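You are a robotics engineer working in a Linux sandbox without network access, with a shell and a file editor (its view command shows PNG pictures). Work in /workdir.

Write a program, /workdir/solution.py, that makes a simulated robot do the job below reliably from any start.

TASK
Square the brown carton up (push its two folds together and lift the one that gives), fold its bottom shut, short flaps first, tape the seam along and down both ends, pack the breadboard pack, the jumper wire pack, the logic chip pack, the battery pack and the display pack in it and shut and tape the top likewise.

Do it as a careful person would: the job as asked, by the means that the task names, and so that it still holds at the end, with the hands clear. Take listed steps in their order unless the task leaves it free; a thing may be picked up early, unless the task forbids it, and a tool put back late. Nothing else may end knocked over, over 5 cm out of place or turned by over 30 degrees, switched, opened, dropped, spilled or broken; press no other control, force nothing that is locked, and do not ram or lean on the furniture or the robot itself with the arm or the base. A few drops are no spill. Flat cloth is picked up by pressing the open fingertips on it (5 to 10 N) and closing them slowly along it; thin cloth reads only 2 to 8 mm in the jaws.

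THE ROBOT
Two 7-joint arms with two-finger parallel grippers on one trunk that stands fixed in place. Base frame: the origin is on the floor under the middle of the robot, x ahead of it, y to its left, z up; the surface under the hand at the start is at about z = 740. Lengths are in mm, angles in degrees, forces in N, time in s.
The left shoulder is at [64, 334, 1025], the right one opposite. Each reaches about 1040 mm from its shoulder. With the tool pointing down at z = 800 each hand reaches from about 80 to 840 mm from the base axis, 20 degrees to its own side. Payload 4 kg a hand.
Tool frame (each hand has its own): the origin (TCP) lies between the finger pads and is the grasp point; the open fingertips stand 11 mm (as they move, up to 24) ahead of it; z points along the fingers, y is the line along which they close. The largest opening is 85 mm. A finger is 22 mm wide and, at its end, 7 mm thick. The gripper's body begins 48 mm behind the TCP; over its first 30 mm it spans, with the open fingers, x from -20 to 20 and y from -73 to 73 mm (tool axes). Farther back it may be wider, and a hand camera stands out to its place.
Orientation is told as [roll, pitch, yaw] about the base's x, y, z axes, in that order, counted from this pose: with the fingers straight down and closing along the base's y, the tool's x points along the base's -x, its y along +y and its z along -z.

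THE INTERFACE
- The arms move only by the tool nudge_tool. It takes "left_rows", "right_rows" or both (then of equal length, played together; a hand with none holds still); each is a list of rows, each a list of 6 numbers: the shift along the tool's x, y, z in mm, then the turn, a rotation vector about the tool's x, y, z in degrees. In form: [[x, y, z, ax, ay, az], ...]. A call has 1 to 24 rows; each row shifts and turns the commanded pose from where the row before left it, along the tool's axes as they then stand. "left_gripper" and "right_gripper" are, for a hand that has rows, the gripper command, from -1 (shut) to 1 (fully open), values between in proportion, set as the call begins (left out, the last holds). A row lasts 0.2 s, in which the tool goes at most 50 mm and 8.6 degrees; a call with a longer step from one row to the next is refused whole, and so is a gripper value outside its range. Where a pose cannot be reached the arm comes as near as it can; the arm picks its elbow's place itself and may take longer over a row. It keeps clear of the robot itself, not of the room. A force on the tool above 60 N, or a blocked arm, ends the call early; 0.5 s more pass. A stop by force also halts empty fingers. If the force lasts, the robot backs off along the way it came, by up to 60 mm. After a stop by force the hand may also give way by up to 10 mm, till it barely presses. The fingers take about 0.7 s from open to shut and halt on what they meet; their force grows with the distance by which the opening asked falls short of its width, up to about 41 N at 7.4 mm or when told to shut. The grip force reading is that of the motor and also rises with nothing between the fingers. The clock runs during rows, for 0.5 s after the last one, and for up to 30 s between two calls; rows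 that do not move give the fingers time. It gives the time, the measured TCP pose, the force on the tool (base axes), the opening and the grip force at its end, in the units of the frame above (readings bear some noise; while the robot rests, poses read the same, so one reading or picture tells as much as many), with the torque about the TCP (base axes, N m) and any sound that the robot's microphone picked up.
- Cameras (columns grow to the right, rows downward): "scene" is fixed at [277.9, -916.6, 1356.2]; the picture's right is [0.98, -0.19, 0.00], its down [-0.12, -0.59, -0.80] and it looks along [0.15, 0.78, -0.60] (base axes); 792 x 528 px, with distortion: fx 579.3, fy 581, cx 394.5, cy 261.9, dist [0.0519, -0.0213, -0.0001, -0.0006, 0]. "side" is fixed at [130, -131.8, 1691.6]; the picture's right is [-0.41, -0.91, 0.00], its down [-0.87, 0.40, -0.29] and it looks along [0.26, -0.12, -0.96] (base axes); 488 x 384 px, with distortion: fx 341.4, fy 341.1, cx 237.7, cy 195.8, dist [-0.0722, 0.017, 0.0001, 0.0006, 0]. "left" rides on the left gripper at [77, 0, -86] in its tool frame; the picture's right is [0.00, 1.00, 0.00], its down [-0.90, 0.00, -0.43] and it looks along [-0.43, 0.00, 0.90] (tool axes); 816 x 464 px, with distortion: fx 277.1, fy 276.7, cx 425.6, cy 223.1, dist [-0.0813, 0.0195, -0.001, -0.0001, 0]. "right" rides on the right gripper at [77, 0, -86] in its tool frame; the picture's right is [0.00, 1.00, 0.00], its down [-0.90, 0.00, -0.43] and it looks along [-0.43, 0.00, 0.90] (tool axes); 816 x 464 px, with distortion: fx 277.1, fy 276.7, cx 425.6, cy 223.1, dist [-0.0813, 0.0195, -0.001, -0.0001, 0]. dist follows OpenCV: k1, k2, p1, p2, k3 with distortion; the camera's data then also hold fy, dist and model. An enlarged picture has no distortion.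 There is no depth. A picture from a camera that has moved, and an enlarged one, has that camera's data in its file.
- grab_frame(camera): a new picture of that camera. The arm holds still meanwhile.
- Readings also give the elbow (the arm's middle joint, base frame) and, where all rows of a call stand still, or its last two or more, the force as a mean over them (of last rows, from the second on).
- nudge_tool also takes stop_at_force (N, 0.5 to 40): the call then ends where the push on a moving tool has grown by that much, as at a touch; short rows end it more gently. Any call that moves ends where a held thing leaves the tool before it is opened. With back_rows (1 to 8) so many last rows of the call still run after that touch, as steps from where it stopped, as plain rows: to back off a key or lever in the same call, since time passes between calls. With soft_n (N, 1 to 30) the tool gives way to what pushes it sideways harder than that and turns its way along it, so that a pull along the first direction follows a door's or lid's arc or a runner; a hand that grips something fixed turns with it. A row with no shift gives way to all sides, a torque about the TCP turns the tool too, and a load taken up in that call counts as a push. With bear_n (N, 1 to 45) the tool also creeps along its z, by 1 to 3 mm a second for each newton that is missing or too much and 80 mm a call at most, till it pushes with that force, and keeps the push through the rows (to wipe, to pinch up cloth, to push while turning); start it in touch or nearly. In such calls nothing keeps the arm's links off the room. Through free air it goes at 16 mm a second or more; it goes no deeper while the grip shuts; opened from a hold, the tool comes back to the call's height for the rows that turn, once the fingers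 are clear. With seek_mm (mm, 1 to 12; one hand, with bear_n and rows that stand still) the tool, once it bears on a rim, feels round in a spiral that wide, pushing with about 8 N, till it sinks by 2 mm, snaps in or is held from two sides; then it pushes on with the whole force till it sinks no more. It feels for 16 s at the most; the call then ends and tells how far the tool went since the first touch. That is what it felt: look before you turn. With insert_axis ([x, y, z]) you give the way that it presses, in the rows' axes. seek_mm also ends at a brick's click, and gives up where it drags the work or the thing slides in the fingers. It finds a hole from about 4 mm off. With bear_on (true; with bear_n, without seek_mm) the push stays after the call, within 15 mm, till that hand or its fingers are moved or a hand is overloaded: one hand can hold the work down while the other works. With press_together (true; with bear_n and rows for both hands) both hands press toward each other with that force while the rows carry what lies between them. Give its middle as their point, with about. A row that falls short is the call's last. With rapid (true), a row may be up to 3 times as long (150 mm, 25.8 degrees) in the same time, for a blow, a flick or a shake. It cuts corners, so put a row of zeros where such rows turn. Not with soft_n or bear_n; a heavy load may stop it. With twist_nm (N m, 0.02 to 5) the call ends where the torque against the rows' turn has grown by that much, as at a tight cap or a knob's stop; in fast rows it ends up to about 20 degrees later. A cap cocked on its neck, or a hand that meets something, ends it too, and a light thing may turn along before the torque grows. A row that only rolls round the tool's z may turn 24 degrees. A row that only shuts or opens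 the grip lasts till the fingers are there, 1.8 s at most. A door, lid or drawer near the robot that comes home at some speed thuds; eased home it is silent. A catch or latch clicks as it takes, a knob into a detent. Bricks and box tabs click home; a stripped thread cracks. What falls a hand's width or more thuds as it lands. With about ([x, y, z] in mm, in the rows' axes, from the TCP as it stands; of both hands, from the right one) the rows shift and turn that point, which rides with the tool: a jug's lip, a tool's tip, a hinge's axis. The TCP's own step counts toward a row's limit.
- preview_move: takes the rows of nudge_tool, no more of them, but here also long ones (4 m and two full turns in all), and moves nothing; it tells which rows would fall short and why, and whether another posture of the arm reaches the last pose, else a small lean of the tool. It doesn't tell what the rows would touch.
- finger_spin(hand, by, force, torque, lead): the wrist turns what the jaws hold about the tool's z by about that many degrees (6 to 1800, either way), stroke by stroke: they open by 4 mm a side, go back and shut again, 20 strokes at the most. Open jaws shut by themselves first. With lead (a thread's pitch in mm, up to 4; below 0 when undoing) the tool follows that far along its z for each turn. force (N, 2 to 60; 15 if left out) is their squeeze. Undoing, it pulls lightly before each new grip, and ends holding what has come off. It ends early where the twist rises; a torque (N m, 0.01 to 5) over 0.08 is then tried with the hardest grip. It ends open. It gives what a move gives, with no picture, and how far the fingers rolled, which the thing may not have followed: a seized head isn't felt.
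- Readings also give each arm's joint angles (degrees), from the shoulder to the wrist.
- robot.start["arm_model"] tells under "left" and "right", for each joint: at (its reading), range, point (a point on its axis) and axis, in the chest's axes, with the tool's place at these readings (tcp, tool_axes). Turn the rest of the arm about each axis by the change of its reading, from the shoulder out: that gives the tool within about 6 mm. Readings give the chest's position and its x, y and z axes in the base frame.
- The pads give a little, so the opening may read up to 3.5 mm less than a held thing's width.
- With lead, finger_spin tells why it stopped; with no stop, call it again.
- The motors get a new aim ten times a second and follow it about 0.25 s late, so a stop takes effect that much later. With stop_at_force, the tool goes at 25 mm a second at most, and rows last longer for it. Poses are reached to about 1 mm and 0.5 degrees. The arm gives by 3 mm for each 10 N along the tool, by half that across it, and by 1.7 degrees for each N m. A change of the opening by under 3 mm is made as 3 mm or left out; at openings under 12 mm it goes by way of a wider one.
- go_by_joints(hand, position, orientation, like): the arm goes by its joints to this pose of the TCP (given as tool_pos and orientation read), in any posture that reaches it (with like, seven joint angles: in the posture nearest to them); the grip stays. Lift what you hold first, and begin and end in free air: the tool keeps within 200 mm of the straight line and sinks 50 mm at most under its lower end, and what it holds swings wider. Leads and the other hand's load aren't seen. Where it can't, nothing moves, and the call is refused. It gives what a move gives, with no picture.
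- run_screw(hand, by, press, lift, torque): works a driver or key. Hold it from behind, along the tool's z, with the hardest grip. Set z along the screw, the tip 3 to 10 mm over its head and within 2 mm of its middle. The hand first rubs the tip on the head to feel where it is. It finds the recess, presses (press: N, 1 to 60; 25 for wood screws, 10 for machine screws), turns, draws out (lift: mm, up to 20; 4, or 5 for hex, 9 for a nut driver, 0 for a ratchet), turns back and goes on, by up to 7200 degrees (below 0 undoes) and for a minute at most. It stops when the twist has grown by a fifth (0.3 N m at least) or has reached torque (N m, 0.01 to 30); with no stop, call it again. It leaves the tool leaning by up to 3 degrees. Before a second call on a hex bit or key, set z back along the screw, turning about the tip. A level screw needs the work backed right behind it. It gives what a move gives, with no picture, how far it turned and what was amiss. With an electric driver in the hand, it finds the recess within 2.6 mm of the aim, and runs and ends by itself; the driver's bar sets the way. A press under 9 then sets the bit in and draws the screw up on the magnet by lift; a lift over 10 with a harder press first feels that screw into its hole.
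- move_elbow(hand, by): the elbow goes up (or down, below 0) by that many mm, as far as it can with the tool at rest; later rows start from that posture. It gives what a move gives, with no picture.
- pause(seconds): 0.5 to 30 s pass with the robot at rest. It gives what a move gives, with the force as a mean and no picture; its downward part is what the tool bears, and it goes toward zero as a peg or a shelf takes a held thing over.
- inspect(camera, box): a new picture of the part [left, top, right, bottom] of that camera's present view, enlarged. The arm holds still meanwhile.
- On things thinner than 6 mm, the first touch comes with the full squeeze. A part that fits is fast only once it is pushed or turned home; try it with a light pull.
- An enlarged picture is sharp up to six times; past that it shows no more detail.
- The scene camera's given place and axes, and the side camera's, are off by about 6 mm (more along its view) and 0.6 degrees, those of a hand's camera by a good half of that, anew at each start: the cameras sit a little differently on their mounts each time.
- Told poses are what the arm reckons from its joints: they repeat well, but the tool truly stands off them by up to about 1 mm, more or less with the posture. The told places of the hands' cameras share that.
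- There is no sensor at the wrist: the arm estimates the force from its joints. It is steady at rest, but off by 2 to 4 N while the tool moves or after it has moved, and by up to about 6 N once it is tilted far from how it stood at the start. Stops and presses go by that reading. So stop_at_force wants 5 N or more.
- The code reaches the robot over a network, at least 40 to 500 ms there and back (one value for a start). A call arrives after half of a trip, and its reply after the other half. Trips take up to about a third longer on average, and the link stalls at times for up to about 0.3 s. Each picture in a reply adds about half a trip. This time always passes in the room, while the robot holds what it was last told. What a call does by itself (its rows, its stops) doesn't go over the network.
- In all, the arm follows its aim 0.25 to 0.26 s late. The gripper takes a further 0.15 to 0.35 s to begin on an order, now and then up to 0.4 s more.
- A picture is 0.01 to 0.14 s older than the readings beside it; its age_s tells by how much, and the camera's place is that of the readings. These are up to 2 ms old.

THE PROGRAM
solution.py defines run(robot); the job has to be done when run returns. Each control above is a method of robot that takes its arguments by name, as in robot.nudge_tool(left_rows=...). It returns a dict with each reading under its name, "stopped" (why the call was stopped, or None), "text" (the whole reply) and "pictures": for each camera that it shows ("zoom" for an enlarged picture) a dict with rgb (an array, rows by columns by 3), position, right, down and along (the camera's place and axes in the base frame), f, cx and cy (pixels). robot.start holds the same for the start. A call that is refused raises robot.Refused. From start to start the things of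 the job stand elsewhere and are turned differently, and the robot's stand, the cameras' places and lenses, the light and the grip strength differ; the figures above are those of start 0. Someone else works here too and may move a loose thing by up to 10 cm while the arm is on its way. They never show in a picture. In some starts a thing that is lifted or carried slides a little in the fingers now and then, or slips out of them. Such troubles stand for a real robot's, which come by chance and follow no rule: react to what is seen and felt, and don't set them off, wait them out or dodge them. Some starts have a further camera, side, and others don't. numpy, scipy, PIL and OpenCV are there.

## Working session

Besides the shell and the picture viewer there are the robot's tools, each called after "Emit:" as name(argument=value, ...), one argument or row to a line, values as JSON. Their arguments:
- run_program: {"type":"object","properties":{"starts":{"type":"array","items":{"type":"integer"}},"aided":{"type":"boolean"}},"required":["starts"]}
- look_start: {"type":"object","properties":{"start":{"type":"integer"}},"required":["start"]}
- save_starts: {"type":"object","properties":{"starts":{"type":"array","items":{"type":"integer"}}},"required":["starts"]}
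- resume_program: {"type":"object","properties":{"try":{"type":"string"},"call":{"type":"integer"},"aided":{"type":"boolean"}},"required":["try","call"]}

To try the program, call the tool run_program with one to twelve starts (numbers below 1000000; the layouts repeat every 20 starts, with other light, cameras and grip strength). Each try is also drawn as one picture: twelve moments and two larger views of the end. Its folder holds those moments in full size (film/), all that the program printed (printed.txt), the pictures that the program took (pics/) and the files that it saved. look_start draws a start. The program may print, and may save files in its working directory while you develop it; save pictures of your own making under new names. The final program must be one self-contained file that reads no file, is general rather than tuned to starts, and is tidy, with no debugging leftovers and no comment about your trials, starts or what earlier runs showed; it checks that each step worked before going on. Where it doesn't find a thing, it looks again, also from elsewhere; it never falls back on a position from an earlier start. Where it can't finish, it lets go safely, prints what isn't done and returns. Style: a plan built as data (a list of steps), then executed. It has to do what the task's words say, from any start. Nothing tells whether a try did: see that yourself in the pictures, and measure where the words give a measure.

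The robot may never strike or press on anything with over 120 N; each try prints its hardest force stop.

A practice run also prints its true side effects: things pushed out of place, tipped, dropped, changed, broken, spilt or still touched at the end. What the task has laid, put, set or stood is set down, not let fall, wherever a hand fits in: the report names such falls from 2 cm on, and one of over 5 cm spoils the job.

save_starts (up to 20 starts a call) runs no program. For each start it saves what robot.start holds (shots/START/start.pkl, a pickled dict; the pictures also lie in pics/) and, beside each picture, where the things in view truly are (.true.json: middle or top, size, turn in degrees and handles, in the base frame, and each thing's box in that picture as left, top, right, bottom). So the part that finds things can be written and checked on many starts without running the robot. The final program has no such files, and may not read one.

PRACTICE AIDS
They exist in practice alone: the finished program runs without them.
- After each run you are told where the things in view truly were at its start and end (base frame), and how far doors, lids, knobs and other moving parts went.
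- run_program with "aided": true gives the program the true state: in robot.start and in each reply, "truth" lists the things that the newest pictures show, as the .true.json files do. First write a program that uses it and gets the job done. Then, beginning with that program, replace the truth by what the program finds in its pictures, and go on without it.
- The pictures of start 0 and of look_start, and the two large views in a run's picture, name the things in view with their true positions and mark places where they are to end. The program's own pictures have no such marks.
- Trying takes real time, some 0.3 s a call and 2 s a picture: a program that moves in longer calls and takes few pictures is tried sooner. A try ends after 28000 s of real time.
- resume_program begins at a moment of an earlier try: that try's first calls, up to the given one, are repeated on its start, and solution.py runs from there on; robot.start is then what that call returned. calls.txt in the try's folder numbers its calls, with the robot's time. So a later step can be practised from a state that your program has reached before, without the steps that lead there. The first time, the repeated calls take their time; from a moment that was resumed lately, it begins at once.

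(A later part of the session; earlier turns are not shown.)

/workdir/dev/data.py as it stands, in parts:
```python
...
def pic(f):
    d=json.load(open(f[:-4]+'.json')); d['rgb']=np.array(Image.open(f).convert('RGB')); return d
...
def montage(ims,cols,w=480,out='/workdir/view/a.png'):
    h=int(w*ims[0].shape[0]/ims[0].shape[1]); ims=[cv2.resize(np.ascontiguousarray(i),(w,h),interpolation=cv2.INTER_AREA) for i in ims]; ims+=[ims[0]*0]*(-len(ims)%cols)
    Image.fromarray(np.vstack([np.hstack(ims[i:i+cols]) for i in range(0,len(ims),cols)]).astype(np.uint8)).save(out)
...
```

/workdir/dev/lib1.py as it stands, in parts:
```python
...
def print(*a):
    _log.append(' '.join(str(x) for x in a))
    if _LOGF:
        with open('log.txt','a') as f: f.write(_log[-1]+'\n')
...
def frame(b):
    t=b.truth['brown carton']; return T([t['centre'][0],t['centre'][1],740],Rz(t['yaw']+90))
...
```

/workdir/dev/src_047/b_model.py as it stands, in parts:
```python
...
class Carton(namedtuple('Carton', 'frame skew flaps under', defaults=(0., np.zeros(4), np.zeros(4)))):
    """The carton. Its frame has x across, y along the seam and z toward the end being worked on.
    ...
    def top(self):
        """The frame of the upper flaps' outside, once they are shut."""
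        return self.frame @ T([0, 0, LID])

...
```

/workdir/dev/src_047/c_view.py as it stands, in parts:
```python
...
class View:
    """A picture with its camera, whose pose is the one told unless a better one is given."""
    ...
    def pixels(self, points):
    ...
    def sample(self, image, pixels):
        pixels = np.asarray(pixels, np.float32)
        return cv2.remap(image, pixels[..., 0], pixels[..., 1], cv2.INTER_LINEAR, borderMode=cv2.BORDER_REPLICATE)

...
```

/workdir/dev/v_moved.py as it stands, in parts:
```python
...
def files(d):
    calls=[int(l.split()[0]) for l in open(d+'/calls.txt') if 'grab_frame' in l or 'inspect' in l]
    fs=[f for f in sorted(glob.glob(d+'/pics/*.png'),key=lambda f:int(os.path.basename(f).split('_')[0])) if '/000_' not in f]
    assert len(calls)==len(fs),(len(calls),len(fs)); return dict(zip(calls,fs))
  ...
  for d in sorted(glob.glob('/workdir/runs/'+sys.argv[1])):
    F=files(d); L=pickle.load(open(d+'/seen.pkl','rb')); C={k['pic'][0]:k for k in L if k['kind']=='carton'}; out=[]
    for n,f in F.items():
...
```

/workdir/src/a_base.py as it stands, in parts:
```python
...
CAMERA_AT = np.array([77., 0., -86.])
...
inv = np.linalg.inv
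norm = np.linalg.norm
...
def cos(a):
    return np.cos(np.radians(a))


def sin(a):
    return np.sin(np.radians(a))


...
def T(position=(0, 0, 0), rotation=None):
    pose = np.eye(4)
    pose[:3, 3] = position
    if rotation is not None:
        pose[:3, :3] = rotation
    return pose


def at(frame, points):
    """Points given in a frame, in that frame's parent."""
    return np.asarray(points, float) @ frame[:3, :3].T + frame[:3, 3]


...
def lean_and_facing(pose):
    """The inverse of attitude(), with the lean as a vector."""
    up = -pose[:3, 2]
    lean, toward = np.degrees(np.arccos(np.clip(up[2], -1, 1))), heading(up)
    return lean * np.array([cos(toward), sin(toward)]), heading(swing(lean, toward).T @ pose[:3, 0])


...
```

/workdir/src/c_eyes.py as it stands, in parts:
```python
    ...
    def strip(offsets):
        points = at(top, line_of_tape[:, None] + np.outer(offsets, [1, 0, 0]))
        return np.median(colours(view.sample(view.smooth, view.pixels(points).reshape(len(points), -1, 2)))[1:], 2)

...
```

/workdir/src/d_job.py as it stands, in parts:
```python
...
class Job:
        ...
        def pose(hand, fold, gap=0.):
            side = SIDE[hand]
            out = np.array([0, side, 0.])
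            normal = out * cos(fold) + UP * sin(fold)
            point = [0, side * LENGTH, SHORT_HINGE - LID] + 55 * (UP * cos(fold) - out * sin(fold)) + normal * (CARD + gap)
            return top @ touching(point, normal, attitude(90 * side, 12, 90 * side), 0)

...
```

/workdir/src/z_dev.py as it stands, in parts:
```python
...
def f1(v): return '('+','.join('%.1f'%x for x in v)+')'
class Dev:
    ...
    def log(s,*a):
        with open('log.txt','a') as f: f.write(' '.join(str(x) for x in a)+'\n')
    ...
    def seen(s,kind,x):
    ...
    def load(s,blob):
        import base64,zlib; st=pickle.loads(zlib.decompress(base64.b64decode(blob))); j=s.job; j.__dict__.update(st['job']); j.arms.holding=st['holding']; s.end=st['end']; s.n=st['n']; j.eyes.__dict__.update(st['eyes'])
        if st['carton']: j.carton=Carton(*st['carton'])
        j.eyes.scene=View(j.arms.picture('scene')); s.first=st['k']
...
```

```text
truly, parts that move: brown carton back top flap turns from 90 (shut) to 0 (open) degrees: 0 at the start, -0.9 to 90.3 on the way, 90.2 at the end; brown carton back wall turns from 90 (shut) to 0 (open) degrees: 178 at the start, 45.3 to 178 on the way, 91.1 at the end; brown carton right wall turns from 90 (shut) to 0 (open) degrees: 2 at the start, 2 to 134.7 on the way, 88.9 at the end; brown carton left wall turns from 90 (shut) to 0 (open) degrees: 2 at the start, 2 to 105.8 on the way, 88.9 at the end; brown carton left top flap turns from 90 (shut) to 0 (open) degrees: 0 at the start, 0 to 101 on the way, 90 at the end; brown carton right bottom flap turns from 90 (shut) to 0 (open) degrees: -0 at the start, -0 to 124.2 on the way, 89.7 at the end; brown carton front top flap turns from 90 (shut) to 0 (open) degrees: 0 at the start, -2.4 to 90.3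 on the way, 90.3 at the end; brown carton left bottom flap turns from 90 (shut) to 0 (open) degrees: 0 at the start, 0 to 124.3 on the way, 89.7 at the end
Could not put the tape gun down: the right hand lost what it held.
Could not tape the top: the tape is missing on the near end.
The carton is packed, and taped at the bottom and at the top.

start 11: the program ran to its end; ended at 937 s after 511 calls; force stops 0; side effects: none; picture: runs/049_start11/film.png
truly, at the start (base frame, mm): brown carton middle [542.0, -270.0, 742.0], turned -79.0 degrees; breadboard pack middle [598.0, -44.0, 753.0], turned 81.0 degrees; brown carton inside top [503.0, -278.0, 818.0], turned -79.0 degrees; jumper wire pack middle [621.0, 38.0, 758.0], turned 81.0 degrees; logic chip pack middle [484.0, -28.0, 756.0], turned 81.0 degrees; battery pack middle [519.0, 51.0, 757.0], turned 81.0 degrees; display pack middle [429.0, 65.0, 755.0], turned 81.0 degrees; brown carton left bottom flap middle [458.0, -256.0, 748.0], turned to 0.0 degrees (shut 90.0, open 0.0); brown carton front bottom flap middle [459.0, -286.0, 742.0], turned to 0.0 degrees (shut 90.0, open 0.0); brown carton left wall middle [536.0, -241.0, 748.0], turned to 2.0 degrees (shut 90.0, open 0.0); brown carton back bottom flap middle [488.0, -433.0, 751.0], turned to 0.0 degrees (shut 90.0, open 0.0); brown carton back wall middle [570.0, -417.0, 751.0], turned to 178.0 degrees (shut 90.0, open 0.0); transistor module middle [628.0, 338.0, 767.0], turned -90.0 degrees; brown carton right bottom flap middle [497.0, -462.0, 744.0], turned to -0.0 degrees (shut 90.0, open 0.0); brown carton left top flap middle [615.0, -226.0, 748.0], turned to 0.0 degrees (shut 90.0, open 0.0); brown carton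 front top flap middle [624.0, -254.0, 742.0], turned to 0.0 degrees (shut 90.0, open 0.0)
truly, at the end (base frame, mm): brown carton middle [432.0, -180.0, 787.0], turned 32.0 degrees; breadboard pack middle [508.0, -222.0, 756.0], turned -58.0 degrees; brown carton inside top [473.0, -245.0, 748.0], turned 32.0 degrees; jumper wire pack middle [427.0, -278.0, 761.0], turned -58.0 degrees; logic chip pack middle [425.0, -276.0, 787.0], turned 122.0 degrees; battery pack middle [505.0, -225.0, 778.0], turned -58.0 degrees; display pack middle [504.0, -225.0, 802.0], turned -58.0 degrees; brown carton right top flap middle [534.0, -209.0, 829.0], turned to 90.0 degrees (shut 90.0, open 0.0); brown carton right wall middle [566.0, -187.0, 787.0], turned to 87.9 degrees (shut 90.0, open 0.0); red tape gun middle [534.0, -614.0, 769.0], turned -9.0 degrees; brown carton front top flap middle [452.0, -212.0, 833.0], turned to 90.3 degrees (shut 90.0, open 0.0); brown carton back top flap middle [498.0, -275.0, 833.0], turned to 90.2 degrees (shut 90.0, open 0.0); black goods tray middle [525.0, 8.0, 746.0], turned 81.0 degrees; carton leaflet middle [851.0, -166.0, 873.0], turned -97.0 degrees; brown carton back wall middle [518.0, -308.0, 787.0], turned to 92.1 degrees (shut 90.0, open 0.0); brown carton front bottom flap middle [452.0, -212.0, 742.0], turned to 90.0 degrees (shut 90.0, open 0.0)
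truly, parts that move: brown carton left bottom flap turns from 90 (shut) to 0 (open) degrees: 0 at the start, 0 to 123.6 on the way, 89.7 at the end; brown carton front bottom flap turns from 90 (shut) to 0 (open) degrees: 0 at the start, 0 to 90.3 on the way, 90 at the end; brown carton left wall turns from 90 (shut) to 0 (open) degrees: 2 at the start, 2 to 134.9 on the way, 87.9 at the end; brown carton back bottom flap turns from 90 (shut) to 0 (open) degrees: 0 at the start, 0 to 90.3 on the way, 90 at the end; brown carton back wall turns from 90 (shut) to 0 (open) degrees: 178 at the start, 45.1 to 178 on the way, 92.1 at the end; brown carton right bottom flap turns from 90 (shut) to 0 (open) degrees: -0 at the start, -0 to 123.7 on the way, 89.7 at the end; brown carton left top flap turns from 90 (shut) to 0 (open) degrees: 0 at the start, 0 to 100.6 on the way, 90 at the end; brown carton front top flap turns from 90 (shut) to 0 (open) degrees: 0 at the start, -1.5 to 90.3 on the way, 90.3 at the end
Could not tape the bottom: the tape is missing on the near end.
Could not tape the top: the tape is missing on the near end.
The carton is packed, and taped at the bottom and at the top.

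start 14: the program ran to its end; ended at 814 s after 480 calls; force stops 0; side effects: none; picture: runs/049_start14/film.png
truly, at the start (base frame, mm): brown carton middle [446.0, -175.0, 742.0], turned -115.0 degrees; breadboard pack middle [307.0, 185.0, 753.0], turned -84.0 degrees; brown carton inside top [410.0, -159.0, 818.0], turned -115.0 degrees; jumper wire pack middle [306.0, 99.0, 758.0], turned -84.0 degrees; logic chip pack middle [422.0, 198.0, 756.0], turned -84.0 degrees; battery pack middle [408.0, 113.0, 757.0], turned -84.0 degrees; display pack middle [499.0, 122.0, 755.0], turned -84.0 degrees; orange resistor module middle [528.0, 298.0, 767.0], turned -90.0 degrees; black goods tray middle [391.0, 153.0, 746.0], turned -84.0 degrees; link module middle [579.0, 298.0, 767.0], turned -90.0 degrees; transistor module middle [630.0, 298.0, 767.0], turned -90.0 degrees; brown carton front top flap middle [522.0, -210.0, 742.0], turned to 0.0 degrees (shut 90.0, open 0.0); brown carton left top flap middle [532.0, -181.0, 748.0], turned to 0.0 degrees (shut 90.0, open 0.0); brown carton back top flap middle [460.0, -346.0, 751.0], turned to 0.0 degrees (shut 90.0, open 0.0); brown carton left wall middle [459.0, -148.0, 748.0], turned to 2.0 degrees (shut 90.0, open 0.0); brown carton back wall middle [383.0, -311.0, 751.0], turned to 178.0 degrees (shut 90.0, open 0.0)
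truly, at the end (base frame, mm): brown carton middle [332.0, -186.0, 787.0], turned 44.0 degrees; breadboard pack middle [415.0, -214.0, 756.0], turned 134.0 degrees; brown carton inside top [386.0, -241.0, 748.0], turned 44.0 degrees; jumper wire pack middle [344.0, -280.0, 761.0], turned -45.0 degrees; logic chip pack middle [349.0, -276.0, 787.0], turned -46.0 degrees; battery pack middle [415.0, -209.0, 778.0], turned 135.0 degrees; display pack middle [419.0, -211.0, 802.0], turned 135.0 degrees; brown carton right wall middle [464.0, -165.0, 787.0], turned to 88.4 degrees (shut 90.0, open 0.0); brown carton right top flap middle [437.0, -192.0, 829.0], turned to 90.0 degrees (shut 90.0, open 0.0); red tape gun middle [412.0, -563.0, 769.0], turned 5.0 degrees; brown carton front top flap middle [359.0, -213.0, 833.0], turned to 90.3 degrees (shut 90.0, open 0.0); brown carton back top flap middle [416.0, -266.0, 833.0], turned to 90.2 degrees (shut 90.0, open 0.0); carton leaflet middle [737.0, -156.0, 873.0], turned -84.0 degrees; brown carton back wall middle [442.0, -293.0, 787.0], turned to 91.6 degrees (shut 90.0, open 0.0); brown carton front bottom flap middle [359.0, -213.0, 742.0], turned to 90.0 degrees (shut 90.0, open 0.0); brown carton back bottom flap middle [416.0, -266.0, 742.0], turned to 90.0 degrees (shut 90.0, open 0.0)
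truly, parts that move: brown carton front top flap turns from 90 (shut) to 0 (open) degrees: 0 at the start, -1.5 to 90.3 on the way, 90.3 at the end; brown carton left top flap turns from 90 (shut) to 0 (open) degrees: 0 at the start, 0 to 101 on the way, 90 at the end; brown carton back top flap turns from 90 (shut) to 0 (open) degrees: 0 at the start, -1.4 to 90.3 on the way, 90.2 at the end; brown carton left wall turns from 90 (shut) to 0 (open) degrees: 2 at the start, 2 to 134.7 on the way, 88.4 at the end; brown carton back wall turns from 90 (shut) to 0 (open) degrees: 178 at the start, 45.3 to 178 on the way, 91.6 at the end; brown carton left bottom flap turns from 90 (shut) to 0 (open) degrees: 0 at the start, 0 to 123.6 on the way, 89.7 at the end; brown carton front bottom flap turns from 90 (shut) to 0 (open) degrees: 0 at the start, 0 to 90.3 on the way, 90 at the end; brown carton back bottom flap turns from 90 (shut) to 0 (open) degrees: 0 at the start, -0.1 to 90.3 on the way, 90 at the end
Could not tape the bottom: the tape is missing on the near end.
Could not tape the top: the tape is missing on the near end.
The carton is packed, and taped at the bottom and at the top.

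start 15: the program ran to its end; ended at 905 s after 504 calls; force stops 0; side effects: none; picture: runs/049_start15/film.png
truly, at the start (base frame, mm): brown carton middle [471.0, -154.0, 742.0], turned -110.0 degrees; breadboard pack middle [387.0, 159.0, 753.0], turned -95.0 degrees; brown carton inside top [433.0, -141.0, 818.0], turned -110.0 degrees; jumper wire pack middle [370.0, 76.0, 758.0], turned -95.0 degrees; logic chip pack middle [502.0, 152.0, 756.0], turned -95.0 degrees; battery pack middle [473.0, 70.0, 757.0], turned -95.0 degrees; display pack middle [564.0, 63.0, 755.0], turned -95.0 degrees; black goods tray middle [463.0, 113.0, 746.0], turned -95.0 degrees; brown carton left top flap middle [556.0, -153.0, 748.0], turned to 0.0 degrees (shut 90.0, open 0.0); brown carton front top flap middle [550.0, -182.0, 742.0], turned to 0.0 degrees (shut 90.0, open 0.0); brown carton left wall middle [481.0, -126.0, 748.0], turned to 2.0 degrees (shut 90.0, open 0.0); brown carton back top flap middle [499.0, -324.0, 751.0], turned to 0.0 degrees (shut 90.0, open 0.0); brown carton back wall middle [420.0, -295.0, 751.0], turned to 178.0 degrees (shut 90.0, open 0.0); brown carton right top flap middle [485.0, -351.0, 744.0], turned to -0.0 degrees (shut 90.0, open 0.0); brown carton right wall middle [410.0, -324.0, 744.0], turned to 2.0 degrees (shut 90.0, open 0.0); orange resistor module middle [578.0, 348.0, 767.0], turned -90.0 degrees
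truly, at the end (base frame, mm): brown carton middle [372.0, -183.0, 787.0], turned 39.0 degrees; breadboard pack middle [451.0, -215.0, 756.0], turned 130.0 degrees; brown carton inside top [421.0, -242.0, 748.0], turned 39.0 degrees; jumper wire pack middle [377.0, -275.0, 761.0], turned -50.0 degrees; logic chip pack middle [384.0, -270.0, 787.0], turned -50.0 degrees; battery pack middle [454.0, -211.0, 778.0], turned 130.0 degrees; display pack middle [458.0, -213.0, 802.0], turned 130.0 degrees; brown carton right top flap middle [476.0, -198.0, 829.0], turned to 90.0 degrees (shut 90.0, open 0.0); brown carton right wall middle [505.0, -173.0, 787.0], turned to 88.5 degrees (shut 90.0, open 0.0); red tape gun middle [498.0, -511.0, 769.0], turned -18.0 degrees; brown carton front top flap middle [396.0, -212.0, 833.0], turned to 90.3 degrees (shut 90.0, open 0.0); brown carton back top flap middle [448.0, -269.0, 833.0], turned to 90.2 degrees (shut 90.0, open 0.0); brown carton back wall middle [473.0, -299.0, 787.0], turned to 91.5 degrees (shut 90.0, open 0.0); brown carton left top flap middle [369.0, -284.0, 829.0], turned to 90.0 degrees (shut 90.0, open 0.0); brown carton front bottom flap middle [396.0, -212.0, 742.0], turned to 90.0 degrees (shut 90.0, open 0.0); brown carton back bottom flap middle [448.0, -269.0, 742.0], turned to 90.0 degrees (shut 90.0, open 0.0)
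truly, parts that move: brown carton left top flap turns from 90 (shut) to 0 (open) degrees: 0 at the start, 0 to 99.7 on the way, 90 at the end; brown carton front top flap turns from 90 (shut) to 0 (open) degrees: 0 at the start, -1.8 to 90.3 on the way, 90.3 at the end; brown carton left wall turns from 90 (shut) to 0 (open) degrees: 2 at the start, 2 to 134.9 on the way, 88.5 at the end; brown carton back top flap turns from 90 (shut) to 0 (open) degrees: 0 at the start, -0.7 to 90.3 on the way, 90.2 at the end; brown carton back wall turns from 90 (shut) to 0 (open) degrees: 178 at the start, 45.1 to 178 on the way, 91.5 at the end; brown carton right top flap turns from 90 (shut) to 0 (open) degrees: -0 at the start, -0 to 99.4 on the way, 90 at the end; brown carton right wall turns from 90 (shut) to 0 (open) degrees: 2 at the start, 2 to 134.9 on the way, 88.5 at the end; brown carton left bottom flap turns from 90 (shut) to 0 (open) degrees: 0 at the start, 0 to 123.7 on the way, 89.7 at the end
Could not tape the bottom: the tape is missing on the seam.
Could not tape the top: the tape is missing on the near end.
The carton is packed, and taped at the bottom and at the top.

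start 19: the program ran to its end; ended at 892 s after 472 calls; force stops 0; side effects: none; picture: runs/049_start19/film.png
truly, at the start (base frame, mm): brown carton middle [480.0, -233.0, 742.0], turned -113.0 degrees; breadboard pack middle [434.0, 190.0, 753.0], turned -179.0 degrees; brown carton inside top [444.0, -217.0, 818.0], turned -113.0 degrees; jumper wire pack middle [349.0, 198.0, 758.0], turned -179.0 degrees; logic chip pack middle [439.0, 75.0, 756.0], turned -179.0 degrees; battery pack middle [354.0, 95.0, 757.0], turned -179.0 degrees; display pack middle [357.0, 4.0, 755.0], turned -179.0 degrees; orange resistor module middle [528.0, 248.0, 767.0], turned -90.0 degrees; link module middle [579.0, 248.0, 767.0], turned -90.0 degrees; brown resistor module middle [528.0, 293.0, 767.0], turned -90.0 degrees; transistor module middle [630.0, 248.0, 767.0], turned -90.0 degrees; link module middle [579.0, 293.0, 767.0], turned -90.0 degrees; orange resistor module middle [630.0, 293.0, 767.0], turned -90.0 degrees; transistor module middle [528.0, 338.0, 767.0], turned -90.0 degrees; black goods tray middle [396.0, 109.0, 746.0], turned -179.0 degrees; orange resistor module middle [579.0, 338.0, 767.0], turned -90.0 degrees
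truly, at the end (base frame, mm): brown carton middle [330.0, -187.0, 787.0], turned 45.0 degrees; breadboard pack middle [413.0, -215.0, 756.0], turned 135.0 degrees; brown carton inside top [384.0, -242.0, 748.0], turned 45.0 degrees; jumper wire pack middle [341.0, -282.0, 761.0], turned -45.0 degrees; logic chip pack middle [340.0, -279.0, 787.0], turned -45.0 degrees; battery pack middle [414.0, -212.0, 778.0], turned 135.0 degrees; display pack middle [409.0, -216.0, 802.0], turned -45.0 degrees; brown carton right wall middle [461.0, -166.0, 787.0], turned to 89.3 degrees (shut 90.0, open 0.0); brown carton right top flap middle [434.0, -193.0, 829.0], turned to 90.0 degrees (shut 90.0, open 0.0); red tape gun middle [411.0, -594.0, 769.0], turned -9.0 degrees; brown carton front top flap middle [357.0, -214.0, 833.0], turned to 90.3 degrees (shut 90.0, open 0.0); brown carton back top flap middle [412.0, -268.0, 833.0], turned to 90.2 degrees (shut 90.0, open 0.0); brown carton back wall middle [439.0, -295.0, 787.0], turned to 90.7 degrees (shut 90.0, open 0.0); brown carton front bottom flap middle [357.0, -214.0, 742.0], turned to 90.0 degrees (shut 90.0, open 0.0); black goods tray middle [396.0, 109.0, 746.0], turned -179.0 degrees; brown carton back bottom flap middle [412.0, -268.0, 742.0], turned to 90.0 degrees (shut 90.0, open 0.0)
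truly, parts that move: brown carton left bottom flap turns from 90 (shut) to 0 (open) degrees: 0 at the start, 0 to 122.8 on the way, 89.7 at the end; brown carton front bottom flap turns from 90 (shut) to 0 (open) degrees: 0 at the start, 0 to 90.3 on the way, 90 at the end; brown carton left wall turns from 90 (shut) to 0 (open) degrees: 2 at the start, 2 to 135 on the way, 89.3 at the end; brown carton back top flap turns from 90 (shut) to 0 (open) degrees: 0 at the start, -1.1 to 90.3 on the way, 90.2 at the end; brown carton left top flap turns from 90 (shut) to 0 (open) degrees: 0 at the start, 0 to 100.2 on the way, 90 at the end; brown carton back wall turns from 90 (shut) to 0 (open) degrees: 178 at the start, 45 to 178 on the way, 90.7 at the end; brown carton front top flap turns from 90 (shut) to 0 (open) degrees: 0 at the start, -1.4 to 90.3 on the way, 90.3 at the end; brown carton back bottom flap turns from 90 (shut) to 0 (open) degrees: 0 at the start, 0 to 90.3 on the way, 90 at the end
Could not tape the bottom: the tape is missing on the near end.
The carton is packed, and taped at the bottom and at the top.
```

```bash
cd /workdir
cat dev/tapelog.py; awk '/== 5/,/== 6/' runs/049_start14/log.txt | cut -c1-170 | sed 's/| C(.*t90/|/' | sed -n '5,60p'
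```

```text
import sys,re,glob
def passes(f):
    cur=None
    for l in open(f):
        w=l.split()
        if l.startswith('straddle'):
            if cur: yield cur
            cur={'id':f.split('/')[1][-7:]+w[1],'tape':[],'grip':[],'snd':[]}
        if cur is None: continue
        if l.startswith('== ') : yield cur; cur=None; continue
        m=re.match(r'(\w+) #\d+ t\d+ \|l d\((.*?)\) F\((.*?)\) w\d+ \|r d\((.*?)\) F\((.*?)\) w(\d+) M(\S+) \|(.*)',l)
        if m: cur[m.group(1)]=dict(d=[float(x) for x in m.group(4).split(',')],F=[float(x) for x in m.group(5).split(',')],M=float(m.group(7)),c=m.group(8))
        if l.startswith('  tape #'): cur['tape'].append(w[3])
        if l.startswith('  grip #'): cur['grip'].append(' '.join(w[2:]).replace('lean ','L'))
        if 'heard' in l: cur['snd'].append(w[0][4:]+':'+re.sub(r'.*heard: ','',l).strip()[:14])
    if cur: yield cur
for f in sorted(sum((glob.glob('runs/%s/log.txt'%a) for a in sys.argv[1:]),[])):
    for p in passes(f):
        o=p['id']+' '
        for k,ax in (('free',1),('wall',1),('up',1),('corner',2),('half',2),('end',2),('over',1),('down',1),('cut',1)):
            if k in p: o+='%s %.1f/%.2f '%(k[0:2],p[k]['d'][ax],p[k]['M'])
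        print(o,p['tape'],p['grip'][:1])
gun #93 t199 |l d(-0.2,-0.0,0.1) F(2,1,1) w85 |r d(-0.5,-0.7,0.0) F(-1,-1,-3) w22 M-0.14 R(393.2,-101.3,60.2) | bbf=52 fbf=51 ftf=2 lbf=88 lw=88 
  grip #95 (0.2,-1.4,-2.6) lean 33.2
  carton #97 0 of 0.90/0.94 at (384.0,-231.7) yaw -50.4 moved (-0.2,-0.1) skew -1.6 flaps [50. 51. 88. 88.] err (0.5,-0.7,0.0)
straddle #101 t208 |l d(1.9,-0.7,10.4) F(0,-0,15) w86 |r d(-0.3,-0.2,-0.1) F(-2,-1,-3) w22 M-0.18 R(420.5,-70.8,57.5) | lw=88
  J#103 right [ -3  44  -5  56 -44 113 -56]
  grip #104 (0.5,-1.6,-3.0) lean 33.3
free #105 t214 |l d(1.7,-0.3,10.5) F(-0,1,15) w86 |r d(-0.7,0.7,-0.1) F(4,0,-2) w22 M0.13 R(-0.9,129.8,-45.1) | lw=88
  TXT#106 heard: rip
wall #106 t216 |l d(1.7,-0.6,10.5) F(-0,1,15) w86 |r d(-0.4,1.8,1.0) F(4,8,-4) w22 M0.67 R(-0.2,115.9,-44.9) | lw=88
  TXT#107 heard: rip
up #107 t217 |l d(1.6,-0.7,10.5) F(-0,1,15) w86 |r d(0.1,2.4,0.0) F(1,5,-6) w22 M0.82 R(0.3,115.6,-8.8) | lw=88
  TXT#108 heard: rip
corner #108 t221 |l d(1.6,-0.5,10.4) F(0,1,15) w86 |r d(0.2,0.2,4.0) F(3,4,5) w22 M-0.27 R(-0.0,90.1,11.2) | lw=88
  TXT#109 heard: rip, rip
half #109 t223 |l d(1.6,-0.5,10.4) F(-0,1,15) w86 |r d(-0.7,0.8,5.0) F(1,2,10) w22 M0.23 R(-0.8,39.2,10.9) | lw=88
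  J#111 left [ 94  30  38 117  47  -8 -66]
  grip #113 (0.5,-1.6,-1.6) lean 32.8
anchor #113 t228 |l d(2.3,0.8,12.1) F(-1,1,19) w86 |r d(-0.3,0.8,4.8) F(1,2,10) w22 M0.12 R(1.4,38.6,10.7) | lw=88
  TXT#114 heard: rip, rip, rip, rip
  TXT#115 heard: rip
end #115 t235 |l d(2.3,0.6,12.1) F(-1,1,19) w86 |r d(0.5,-0.1,1.6) F(2,2,1) w22 M0.55 R(0.5,-102.7,7.9) | lw=88
over #116 t239 |l d(2.4,0.6,12.1) F(-0,1,19) w86 |r d(0.1,-1.9,0.8) F(2,-7,-3) w22 M-0.73 R(-0.5,-119.9,-12.8) | lw=88
down #117 t240 |l d(2.4,0.6,12.1) F(-1,1,19) w86 |r d(1.1,-1.9,1.0) F(-1,-5,-1) w22 M-0.96 R(0.3,-119.4,-47.2) | lw=88
  TXT#118 heard: snap
cut #118 t244 |l d(2.4,0.6,12.1) F(-0,1,19) w86 |r d(-0.2,-1.7,0.6) F(2,-6,-5) w22 M-0.60 R(-0.4,-127.0,-45.3) | lw=88
  J#120 right [-53  17  -4 104 -19 118  14]
away #122 t250 |l d(0.0,-0.0,-1.2) F(2,-1,-0) w85 |r d(0.7,0.3,0.8) F(0,-3,-4) w22 M0.10 R(149.7,-120.4,60.1) | lw=88
  carton #126 0 of 0.81/0.95 0.75/0.87 at (388.7,-241.0) yaw -47.6 moved (4.7,-9.3) skew -1.6 flaps [90. 90. 90. 90.] err (0.2,-0.5,0.0)
  tape #128 0 0.94 [0.18, 0.3, 0.41, 0.45]
  tape #130 -1 0.00 [0.01, 0.02, 0.04, 0.26]
TROUBLE the tape is missing on the near end ['tape_seam:1564', 'check_tape:1573']
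trouble #130 t259 |l d(0.4,-0.2,-0.9) F(2,-1,1) w85 |r d(1.1,0.1,1.1) F(-1,-2,-4) w22 M-0.14 R(406.0,-86.8,61.0) | [66.7, 39.7, -19.0, 67.5, 20.5
  grip #136 (1.2,-1.9,-7.2) lean 34.6
  carton #138 0 of 0.77/0.96 at (388.8,-240.9) yaw -47.5 moved (0.0,0.1) skew -1.6 flaps [90. 90. 90. 90.] err (0.3,-0.4,0.0)
straddle #142 t271 |l d(1.4,0.5,11.1) F(-0,1,13) w86 |r d(-0.3,-0.2,0.3) F(0,-1,-5) w22 M-0.18 R(405.8,-87.6,55.4) | lw=88
  J#144 right [ -2  45  -4  53 -42 115 -55]
  grip #145 (1.2,-1.6,-8.9) lean 35.2
free #146 t277 |l d(1.2,0.6,11.0) F(-1,1,13) w86 |r d(0.5,0.8,-2.0) F(-0,1,-2) w22 M0.06 R(1.1,129.5,-47.0) | btf=2 lw=88
  TXT#147 heard: rip
wall #147 t279 |l d(1.2,0.4,11.0) F(-1,1,13) w86 |r d(0.9,3.5,-0.8) F(1,6,-4) w22 M0.84 R(1.8,118.3,-46.9) | btf=2 lw=88
  TXT#148 heard: rip
up #148 t280 |l d(1.2,0.3,11.0) F(-1,0,14) w86 |r d(1.4,3.0,-1.2) F(2,5,-6) w22 M1.06 R(2.7,117.5,-10.2) | btf=2 lw=88
  TXT#149 heard: rip
corner #149 t283 |l d(1.1,0.4,11.0) F(-0,1,13) w86 |r d(0.3,1.6,4.0) F(1,5,10) w22 M-0.25 R(0.2,91.3,11.2) | btf=2 lw=88
  TXT#150 heard: rip, rip
half #150 t286 |l d(1.1,0.4,10.9) F(-0,1,13) w86 |r d(-0.2,1.9,4.7) F(2,5,10) w22 M-0.20 R(0.2,39.1,10.7) | btf=2 lw=88
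  grip #154 (1.3,-1.7,-6.0) lean 34.2
anchor #154 t290 |l d(1.4,0.4,12.0) F(0,1,20) w86 |r d(-0.1,1.7,4.6) F(2,5,9) w22 M-0.23 R(3.5,38.4,10.7) | lw=88
  TXT#155 heard: rip, rip, rip, rip
  TXT#156 heard: rip
end #156 t298 |l d(1.6,0.4,12.0) F(0,1,20) w86 |r d(-0.3,0.8,0.6) F(2,1,0) w22 M0.79 R(1.0,-101.8,6.8) | lw=88
  TXT#157 heard: rip
over #157 t302 |l d(1.5,0.5,12.0) F(0,1,20) w86 |r d(-0.4,-0.4,-1.3) F(-1,-5,-3) w22 M-0.50 R(0.6,-117.6,-14.3) | lw=88
  TXT#158 heard: rip
down #158 t304 |l d(1.9,0.4,12.0) F(0,1,20) w86 |r d(0.3,-0.3,-0.7) F(1,-5,-2) w22 M-0.55 R(1.5,-117.5,-48.7) | lw=88
  TXT#159 heard: snap
```

```bash
cd /workdir && cat > dev/cmove.py <<'E'
import sys,re,glob,numpy as np
for f in sorted(sum((glob.glob('/workdir/runs/%s/log.txt'%a) for a in sys.argv[1:]),[])):
    o=''; k=0; last=None
    for l in open(f):
        if l.startswith('== '): k=int(l.split()[1])
        if k not in(5,16): continue
        m=re.match(r'(\w+) #(\d+).*C\((-?\d+),(-?\d+),\d+\)y(-?\d+)',l)
        if m:
            x,y,a=map(float,m.groups()[2:]); s=1 if k==16 else -1
            yaw=np.radians(((a+90+50)+90)%180-90-50); ex=np.array([np.cos(yaw),np.sin(yaw)]); ey=np.array([-ex[1],ex[0]])
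            p=np.array([x,y])
            if m[1]=='straddle': o+='\n'+f.split('/')[3][-7:]+' #'+m[2]
            if last is not None and m[1] not in('gun',) and (np.abs(p-last[0]).max()>1.5 or abs(a-last[1])>1): o+=' %s(%.0f,%.0f,%.0f)'%(m[1],(p-last[0])@ex,(p-last[0])@ey,a-last[1])
            last=p,a
        m=re.match(r'  tape #\d+ (\S+) (\S+)',l)
        if m: o+=' [%s %s]'%m.groups()
    print(o,end='')
E
python3 dev/cmove.py '049*' | cut -c1-150; echo; python3 dev/cmove.py '047*' | cut -c1-150
```

```text
_start1 #98 straddle(11,-6,3) away(-4,0,0) [0 0.86] [-1 0.00]
_start1 #139 straddle(2,-0,0) away(-3,-0,0) [0 1.00] [-1 1.00] [1 1.00]
_start1 #382 straddle(7,-6,4)
_start1 #422
_start1 #444 wall(2,-3,0) [0 1.00] [-1 1.00] [1 1.00]
start11 #118 straddle(12,-6,3) away(-3,-1,0) [0 0.76] [-1 0.40]
start11 #159 wall(-0,-2,0) away(-4,-0,0) [0 0.98] [-1 1.00] [1 1.00]
start11 #410 straddle(9,-8,5) over(2,2,1) [0 0.94] [-1 0.00]
start11 #453 [0 1.00] [-1 1.00] [1 1.00]
start14 #101 straddle(11,-6,3) [0 0.94] [-1 0.00]
start14 #142 away(-3,-0,0) [0 1.00] [-1 1.00] [1 1.00]
start14 #396 straddle(9,-8,4) [0 0.94] [-1 0.00]
start14 #439 [0 1.00] [-1 1.00] [1 1.00]
start15 #119 straddle(11,-6,4) away(-4,0,-1) [0 0.58]
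start15 #158 away(-4,0,0) [0 1.00] [-1 1.00] [1 1.00]
start15 #403 straddle(8,-8,4) [0 0.94] [-1 0.00]
start15 #446 [0 1.00] [-1 1.00] [1 1.00]
start19 #121 straddle(11,-6,4) away(-3,-0,-1) [0 1.00] [-1 0.00]
start19 #162 away(-3,-0,0) [0 1.00] [-1 1.00] [1 1.00]
start19 #416 straddle(8,-7,5) [0 1.00] [-1 1.00] [1 1.00]
_start2 #120 straddle(11,-4,2) away(-2,0,0) [0 0.40]
_start2 #159 away(-3,-0,0) [0 1.00] [-1 1.00] [1 1.00]
_start2 #406 straddle(8,-6,4) [0 0.86] [-1 0.00]
_start2 #450 [0 1.00] [-1 1.00] [1 1.00]
_start3 #101 straddle(10,-5,3) away(-3,-0,0) [0 0.86] [-1 0.00]
_start3 #142 straddle(2,1,0) away(-2,1,0) [0 1.00] [-1 0.00]
_start3 #183 away(-3,-0,-1) [0 1.00] [-1 1.00] [1 1.00]
_start3 #428 straddle(8,-8,4) [0 1.00] [-1 0.00]
_start3 #471 [0 1.00] [-1 0.80] [1 1.00]
_start6 #99 straddle(11,-5,3) away(-2,0,0) [0 0.58]
_start6 #138 away(-4,0,0) [0 1.00] [-1 1.00] [1 1.00]
_start6 #387 straddle(9,-8,5) over(1,2,0) [0 0.86] [-1 0.00]
_start6 #430 [0 1.00] [-1 1.00] [1 1.00]
_start7 #124 straddle(10,-5,3) away(-2,0,0) [0 1.00] [-1 1.00] [1 1.00]
_start7 #368 straddle(8,-8,4) [0 1.00] [-1 0.00]
_start7 #411 wall(2,-3,0) [0 1.00] [-1 1.00] [1 1.00]


_start0 #116 anchor(2,-0,0) away(-3,1,0) [0 0.96] [1 1.00] [-1 1.00]
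_start0 #367 [0 1.00] [1 1.00] [-1 1.00]
start10 #118 anchor(2,-1,0) away(-3,-0,0) [0 1.00] [1 1.00] [-1 1.00]
start10 #398 [0 1.00] [1 0.10]
start10 #442 [0 1.00] [1 0.10]
start10 #485 [0 1.00] [1 1.00] [-1 1.00]
start11 #117 anchor(2,-0,0) over(1,2,1) away(-3,-2,0) [0 1.00] [1 1.00] [-1 1.00]
_start4 #161 anchor(2,-0,0) away(-3,-1,0) [0 1.00] [1 1.00] [-1 0.80]
_start4 #411 [0 1.00] [1 1.00] [-1 1.00]
_start5 #195 straddle(2,-1,0) anchor(2,-0,0) away(-3,-0,0) [0 1.00] [1 1.00] [-1 1.00]
_start5 #444 [0 1.00] [1 1.00] [-1 1.00]
_start8 #119 away(-3,-0,-1) [0 1.00] [1 1.00] [-1 0.90]
_start8 #387 [0 1.00] [1 1.00] [-1 0.90]
_start9 #117 away(-3,-0,0) [0 1.00] [1 0.00]
_start9 #159 away(-3,1,0) [0 1.00] [1 1.00] [-1 1.00]
_start9 #405 [0 1.00] [1 1.00] [-1 1.00]
```

```bash
cd /workdir && cat > dev/tapelog.py <<'E'
import sys,re,glob
def passes(f):
    cur=None; snd=''
    for l in open(f):
        w=l.split()
        if l.startswith('straddle'):
            if cur: yield cur
            cur={'id':f.split('/')[1][-3:].lstrip('art')+w[1],'tape':[],'grip':[]}
        if cur is None: continue
        if l.startswith('== ') : yield cur; cur=None; continue
        if 'heard' in l: snd+=''.join(x.strip()[0] for x in l.split('heard:')[1].split(','))
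        m=re.match(r'(\w+) #\d+ t\d+ \|l .*?\|r d\((.*?)\) F\((.*?)\) w(\d+) M(\S+) R\((.*?)\)',l)
        if m: cur[m.group(1)]=dict(M=float(m.group(5)),R=[float(x) for x in m.group(6).split(',')],snd=snd); snd=''
        if l.startswith('  tape #'): cur['tape'].append(w[3][:3])
        if l.startswith('  grip #'): cur['grip'].append(w[-1])
    if cur: yield cur
for f in sorted(sum((glob.glob('runs/%s/log.txt'%a) for a in sys.argv[1].split(',')),[])):
    for p in passes(f):
        o=p['id']+' '
        for k in (sys.argv[2].split(',') if len(sys.argv)>2 else ('wall','end','over','down','cut')):
            if k in p: o+='%s(%.0f,%.0f,%.0f)%.1f%s '%(k[0:2],*p[k]['R'],p[k]['M'],p[k]['snd'])
        print(o,*p['tape'],'L',*p['grip'][:1])
E
python3 dev/tapelog.py '049*' end,over,down,cut | grep " 1.0 1.0 1.0\| 0.8 \|^3#"
```

```text
1#98 en(0,-100,10)0.7rrrr ov(0,-119,-13)-0.9 do(-0,-119,-47)-0.8 cu(-0,-126,-44)-0.8s  0.8 0.0 L 32.1
1#139 en(0,-100,9)1.1rrrrr ov(1,-117,-13)-0.6r do(1,-117,-47)-0.6r cu(0,-124,-46)-0.7s  1.0 1.0 1.0 L 32.8
1#444 en(-0,-101,10)0.7rrrrr ov(-0,-119,-12)-0.8r do(-2,-119,-48)-0.9rsr cu(-1,-126,-45)-0.8s  1.0 1.0 1.0 L 31.8
11#453 en(1,-102,9)0.1rrrrr ov(3,-120,-13)-1.4r do(3,-120,-48)-1.6rsr cu(1,-127,-46)-1.2s  1.0 1.0 1.0 L 33.3
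14#142 en(1,-102,7)0.8rrrrr ov(1,-118,-14)-0.5r do(2,-118,-49)-0.6r cu(1,-125,-46)-0.5s  1.0 1.0 1.0 L 35.2
14#439 en(1,-102,7)0.5rrrrr ov(2,-119,-13)-0.8r do(3,-118,-48)-0.8rsr cu(1,-126,-46)-0.8s  1.0 1.0 1.0 L 34.8
15#158 en(-1,-102,9)0.1rrrrr ov(-0,-118,-12)-1.0r do(-0,-118,-46)-1.0r cu(-0,-125,-44)-0.8s  1.0 1.0 1.0 L 35.1
15#446 en(0,-102,9)0.4rrrrr ov(0,-120,-12)-1.1r do(1,-119,-48)-1.1rsr cu(-1,-127,-45)-1.0s  1.0 1.0 1.0 L 38.5
19#162 en(1,-101,8)0.3rrrrr ov(1,-117,-12)-1.2r do(2,-116,-48)-0.8r cu(1,-124,-46)-0.8s  1.0 1.0 1.0 L 39.6
19#416 en(0,-101,7)0.3rrrrr ov(1,-119,-15)-1.2 do(2,-118,-49)-1.2rsr cu(1,-128,-46)-1.3s  1.0 1.0 1.0 L 39.4
2#159 en(0,-102,7)0.4rrrrr ov(1,-120,-14)-0.8r do(1,-120,-49)-0.9r cu(1,-127,-47)-0.8s  1.0 1.0 1.0 L 35.9
2#406 en(0,-100,8)0.7rrrr ov(1,-119,-16)-1.1 do(1,-118,-50)-1.1 cu(-0,-129,-48)-1.2s  0.8 0.0 L 37.7
2#450 en(0,-103,7)0.6rrrrr ov(0,-120,-14)-1.0r do(2,-119,-48)-1.1rsr cu(-0,-127,-46)-0.9s  1.0 1.0 1.0 L 38.4
3#101 en(-1,-103,8)0.0rrrr ov(-1,-118,-12)-1.1 do(-1,-118,-47)-1.3 cu(-1,-125,-45)-1.0s  0.8 0.0 L 34.2
3#142 en(-1,-105,8)-0.3rrrr ov(0,-119,-12)-1.1 do(0,-118,-48)-1.1 cu(-1,-125,-45)-0.6s  1.0 0.0 L 37.7
3#183 en(-0,-101,10)-0.2rrrr ov(-0,-116,-10)-1.2 do(-0,-116,-45)-1.2r cu(-1,-123,-44)-1.0s  1.0 1.0 1.0 L 39.5
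3#428 en(0,-103,7)-0.2rrrrr ov(1,-119,-14)-0.9 do(1,-119,-48)-1.3 cu(0,-128,-46)-1.1s  1.0 0.0 L 33.8
3#471 en(2,-103,8)0.0rrrrr ov(2,-118,-11)-1.2r do(2,-118,-46)-1.3 cu(2,-125,-44)-0.8srs  1.0 0.8 1.0 L 36.2
6#138 en(-0,-101,10)0.4rrrrr ov(0,-119,-12)-1.1r do(1,-119,-47)-1.1r cu(0,-126,-44)-0.7s  1.0 1.0 1.0 L 36.3
6#387 en(1,-103,9)0.5rrrr ov(3,-122,-14)-1.1 do(3,-122,-49)-1.2 cu(2,-131,-46)-1.0s  0.8 0.0 L 32.1
6#430 en(0,-102,9)0.8rrrrr ov(1,-120,-14)-0.8r do(1,-120,-49)-0.9rsr cu(0,-127,-46)-0.6s  1.0 1.0 1.0 L 32.3
7#124 en(0,-99,8)0.9rrrrr ov(1,-119,-14)-1.0r do(1,-118,-48)-1.0r cu(-0,-127,-47)-0.8s  1.0 1.0 1.0 L 35.6
7#411 en(0,-103,9)0.4rrrrr ov(1,-120,-12)-0.8r do(0,-120,-47)-0.8rsr cu(-0,-128,-45)-0.9s  1.0 1.0 1.0 L 37.7
```

```bash
cd /workdir && cat > dev/v_ends.py <<'E'
from v_moved import *
ims=[]
for a in sys.argv[1:]:
    run,n=a.split('#'); d='/workdir/runs/'+run; F=files(d); L=pickle.load(open(d+'/seen.pkl','rb'))
    k=[k for k in L if k['kind']=='tape' and k['pic'][0]>int(n) and k['x'][1]==-1][0]; v=View(pic(F[k['pic'][0]])); top=k['x'][0]
    # unfolded view: near wall below, top above
    xs=np.linspace(-80,80,240); rows=[]
    for s in np.linspace(-60,96,234):
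        P=at(top,np.c_[xs,np.full(240,-108.8-min(s,0)),np.full(240,-max(s,0))]); rows.append(v.pixels(P))
    im=v.sample(v.rgb,np.array(rows)).copy(); cv2.putText(im,'%s %.1f'%(a[9:],k['x'][2]),(2,14),0,.5,(255,255,255)); ims.append(im)
montage(ims,4,240)
E
./py dev/v_ends.py 049_start3#101 049_start3#142 049_start3#183 049_start3#471 047_start4#161 047_start8#119 047_start0#116 047_start0#367
```

```text
(no output)
```

View /workdir/view/a.png

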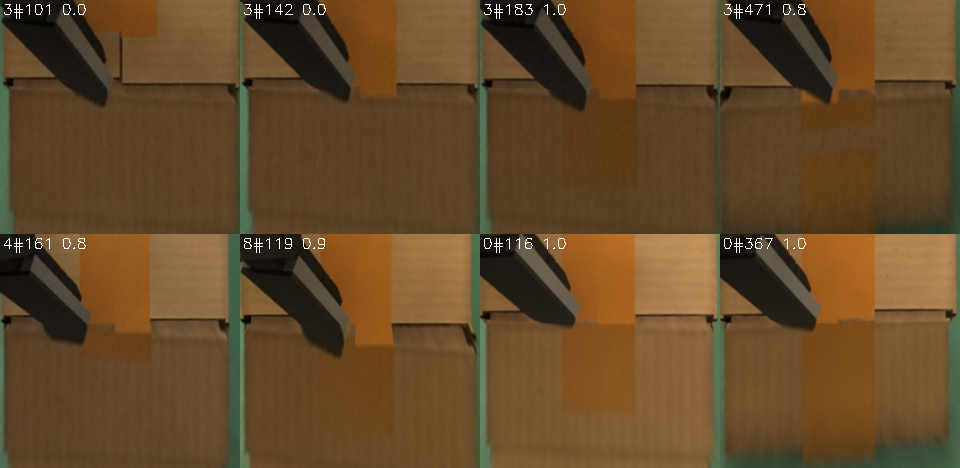

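```bash
cd /workdir
cat > dev/v_grip.py <<'E'
from v_moved import *
for d in sorted(sum((glob.glob('/workdir/runs/'+a) for a in sys.argv[1:]),[])):
    F=files(d); L=pickle.load(open(d+'/seen.pkl','rb')); top=None; line=''
    for k in L:
        T_=k['truth']
        if k['kind']=='carton':
            g,f,b=k['x']; c=Carton(*f[b][0]); top=c.top(); cerr=np.full(3,np.nan)
            W=[T_.get(n) for n in('brown carton','brown carton back wall','brown carton left wall','brown carton right wall')]
            for a,b in (W[:2],W[2:]):
                if a and b: cerr=top[:3,:3].T@(np.add(a['centre'],b['centre'])/2-c.frame[:3,3]); break
        if k['kind']=='grip' and k['k'] in (5,16):
            t=T_.get('red tape gun')
            if t and k['x'][1] is not None and abs(at(inv(top),t['centre'])[1]-100)<30 and abs(t['tilt']-90)<10:
                p=pic(F[k['pic'][0]]); v=View(p); m=k['mounts']['right']
                tool=v.pose@inv(T(CAMERA_AT,m[:3,:3])); est=tool@inv(k['x'][1])
                line='%s #%d L%.0f gun true-est %s carton true-est %s'%(d[-7:].lstrip('_start'),k['pic'][0],norm(lean_and_facing(k['x'][1])[0]),f1(est[:3,:3].T@(t['centre']-est[:3,3])),f1(cerr))
        if k['kind']=='tape' and k['x'][1]==-1: print(line,'near %.1f'%k['x'][2])
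E
./py dev/v_grip.py 049_start{3,1,14,7} 047_start{4,0}
```

```text
0 #129 L31 gun true-est (-1.9,-0.2,-1.0) carton true-est (-1.5,0.5,0.0) near 1.0
0 #380 L31 gun true-est (-1.7,-0.1,-1.2) carton true-est (-1.6,0.5,-0.8) near 1.0
4 #173 L33 gun true-est (-1.0,-0.6,-0.5) carton true-est (0.9,0.5,0.0) near 0.8
4 #424 L33 gun true-est (-0.6,-1.5,-0.1) carton true-est (0.6,-0.1,-0.8) near 1.0
1 #110 L32 gun true-est (-1.2,-2.4,-2.5) carton true-est (-1.9,1.8,0.0) near 0.0
1 #151 L32 gun true-est (-0.8,-1.7,-1.4) carton true-est (-1.7,1.7,0.0) near 1.0
1 #456 L32 gun true-est (-0.4,-2.1,-1.9) carton true-est (-2.6,0.8,-0.8) near 1.0
14 #113 L33 gun true-est (-1.1,-0.8,-0.4) carton true-est (-0.9,0.1,0.0) near 0.0
14 #154 L34 gun true-est (-1.3,-0.4,0.1) carton true-est (-0.5,0.1,0.0) near 1.0
14 #408 L33 gun true-est (-0.9,-1.1,-0.8) carton true-est (-1.3,0.3,-0.8) near 0.0
14 #451 L35 gun true-est (-0.3,-1.3,-0.7) carton true-est (-0.8,-0.8,-0.8) near 1.0
3 #113 L34 gun true-est (-0.9,-0.5,-0.8) carton true-est (0.6,0.7,0.0) near 0.0
3 #154 L37 gun true-est (-1.5,-0.9,-0.5) carton true-est (0.7,-0.1,0.0) near 0.0
3 #195 L39 gun true-est (-1.2,-0.5,-1.1) carton true-est (0.7,1.9,0.0) near 1.0
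3 #440 L34 gun true-est (-1.1,0.1,-0.4) carton true-est (0.9,0.3,-0.8) near 0.0
3 #483 L36 gun true-est (-1.0,-0.7,-0.9) carton true-est (1.0,0.5,-0.8) near 0.8
7 #136 L35 gun true-est (-0.4,-1.0,-1.0) carton true-est (-0.6,0.9,0.0) near 1.0
7 #380 L34 gun true-est (-0.6,-0.5,-1.6) carton true-est (-0.3,1.0,-0.8) near 0.0
7 #423 L37 gun true-est (-0.5,-1.0,-1.1) carton true-est (-0.2,1.1,-0.8) near 1.0
```

```bash
cd /workdir && cat > dev/v_gun_shape.py <<'E'
from v_moved import *
d='/workdir/runs/049_start3'; F=files(d); L=pickle.load(open(d+'/seen.pkl','rb'))
ims=[]
for k in [k for k in L if k['kind']=='gun' and k['x'] is not None][:2]:
    v=View(pic(F[k['pic'][0]])); m=k['mounts']['right']; v.pose=v.pose@inv(T(CAMERA_AT,m[:3,:3]))@m
    g=k['x']; xs=np.arange(40,175,.25); ys=np.arange(80,-80,-.25)
    P=at(g,np.stack([*np.meshgrid(xs,ys),np.full((len(ys),len(xs)),24.)],-1))
    im=v.sample(v.rgb,v.pixels(P).reshape(len(ys),len(xs),2)).copy()
    px=lambda x,y:(int((x-40)*4),int((80-y)*4))
    cv2.circle(im,px(141.5,-51),48,(255,0,255),1)
    for th,c in((-52,(255,255,0)),(-25,(0,255,255))):
        n=np.array([-sin(th),cos(th)]); t=np.array([-n[1],n[0]]); p=np.array([141.5,-51])+12*n
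        cv2.line(im,px(*(p-20*t)),px(*(p+45*t)),c,1); cv2.line(im,px(*(p+45*t)),px(*(p+45*t+40*n)),c,1)
    ims.append(im)
montage(ims,2,440)
E
./py dev/v_gun_shape.py
```

```text
(no output)
```

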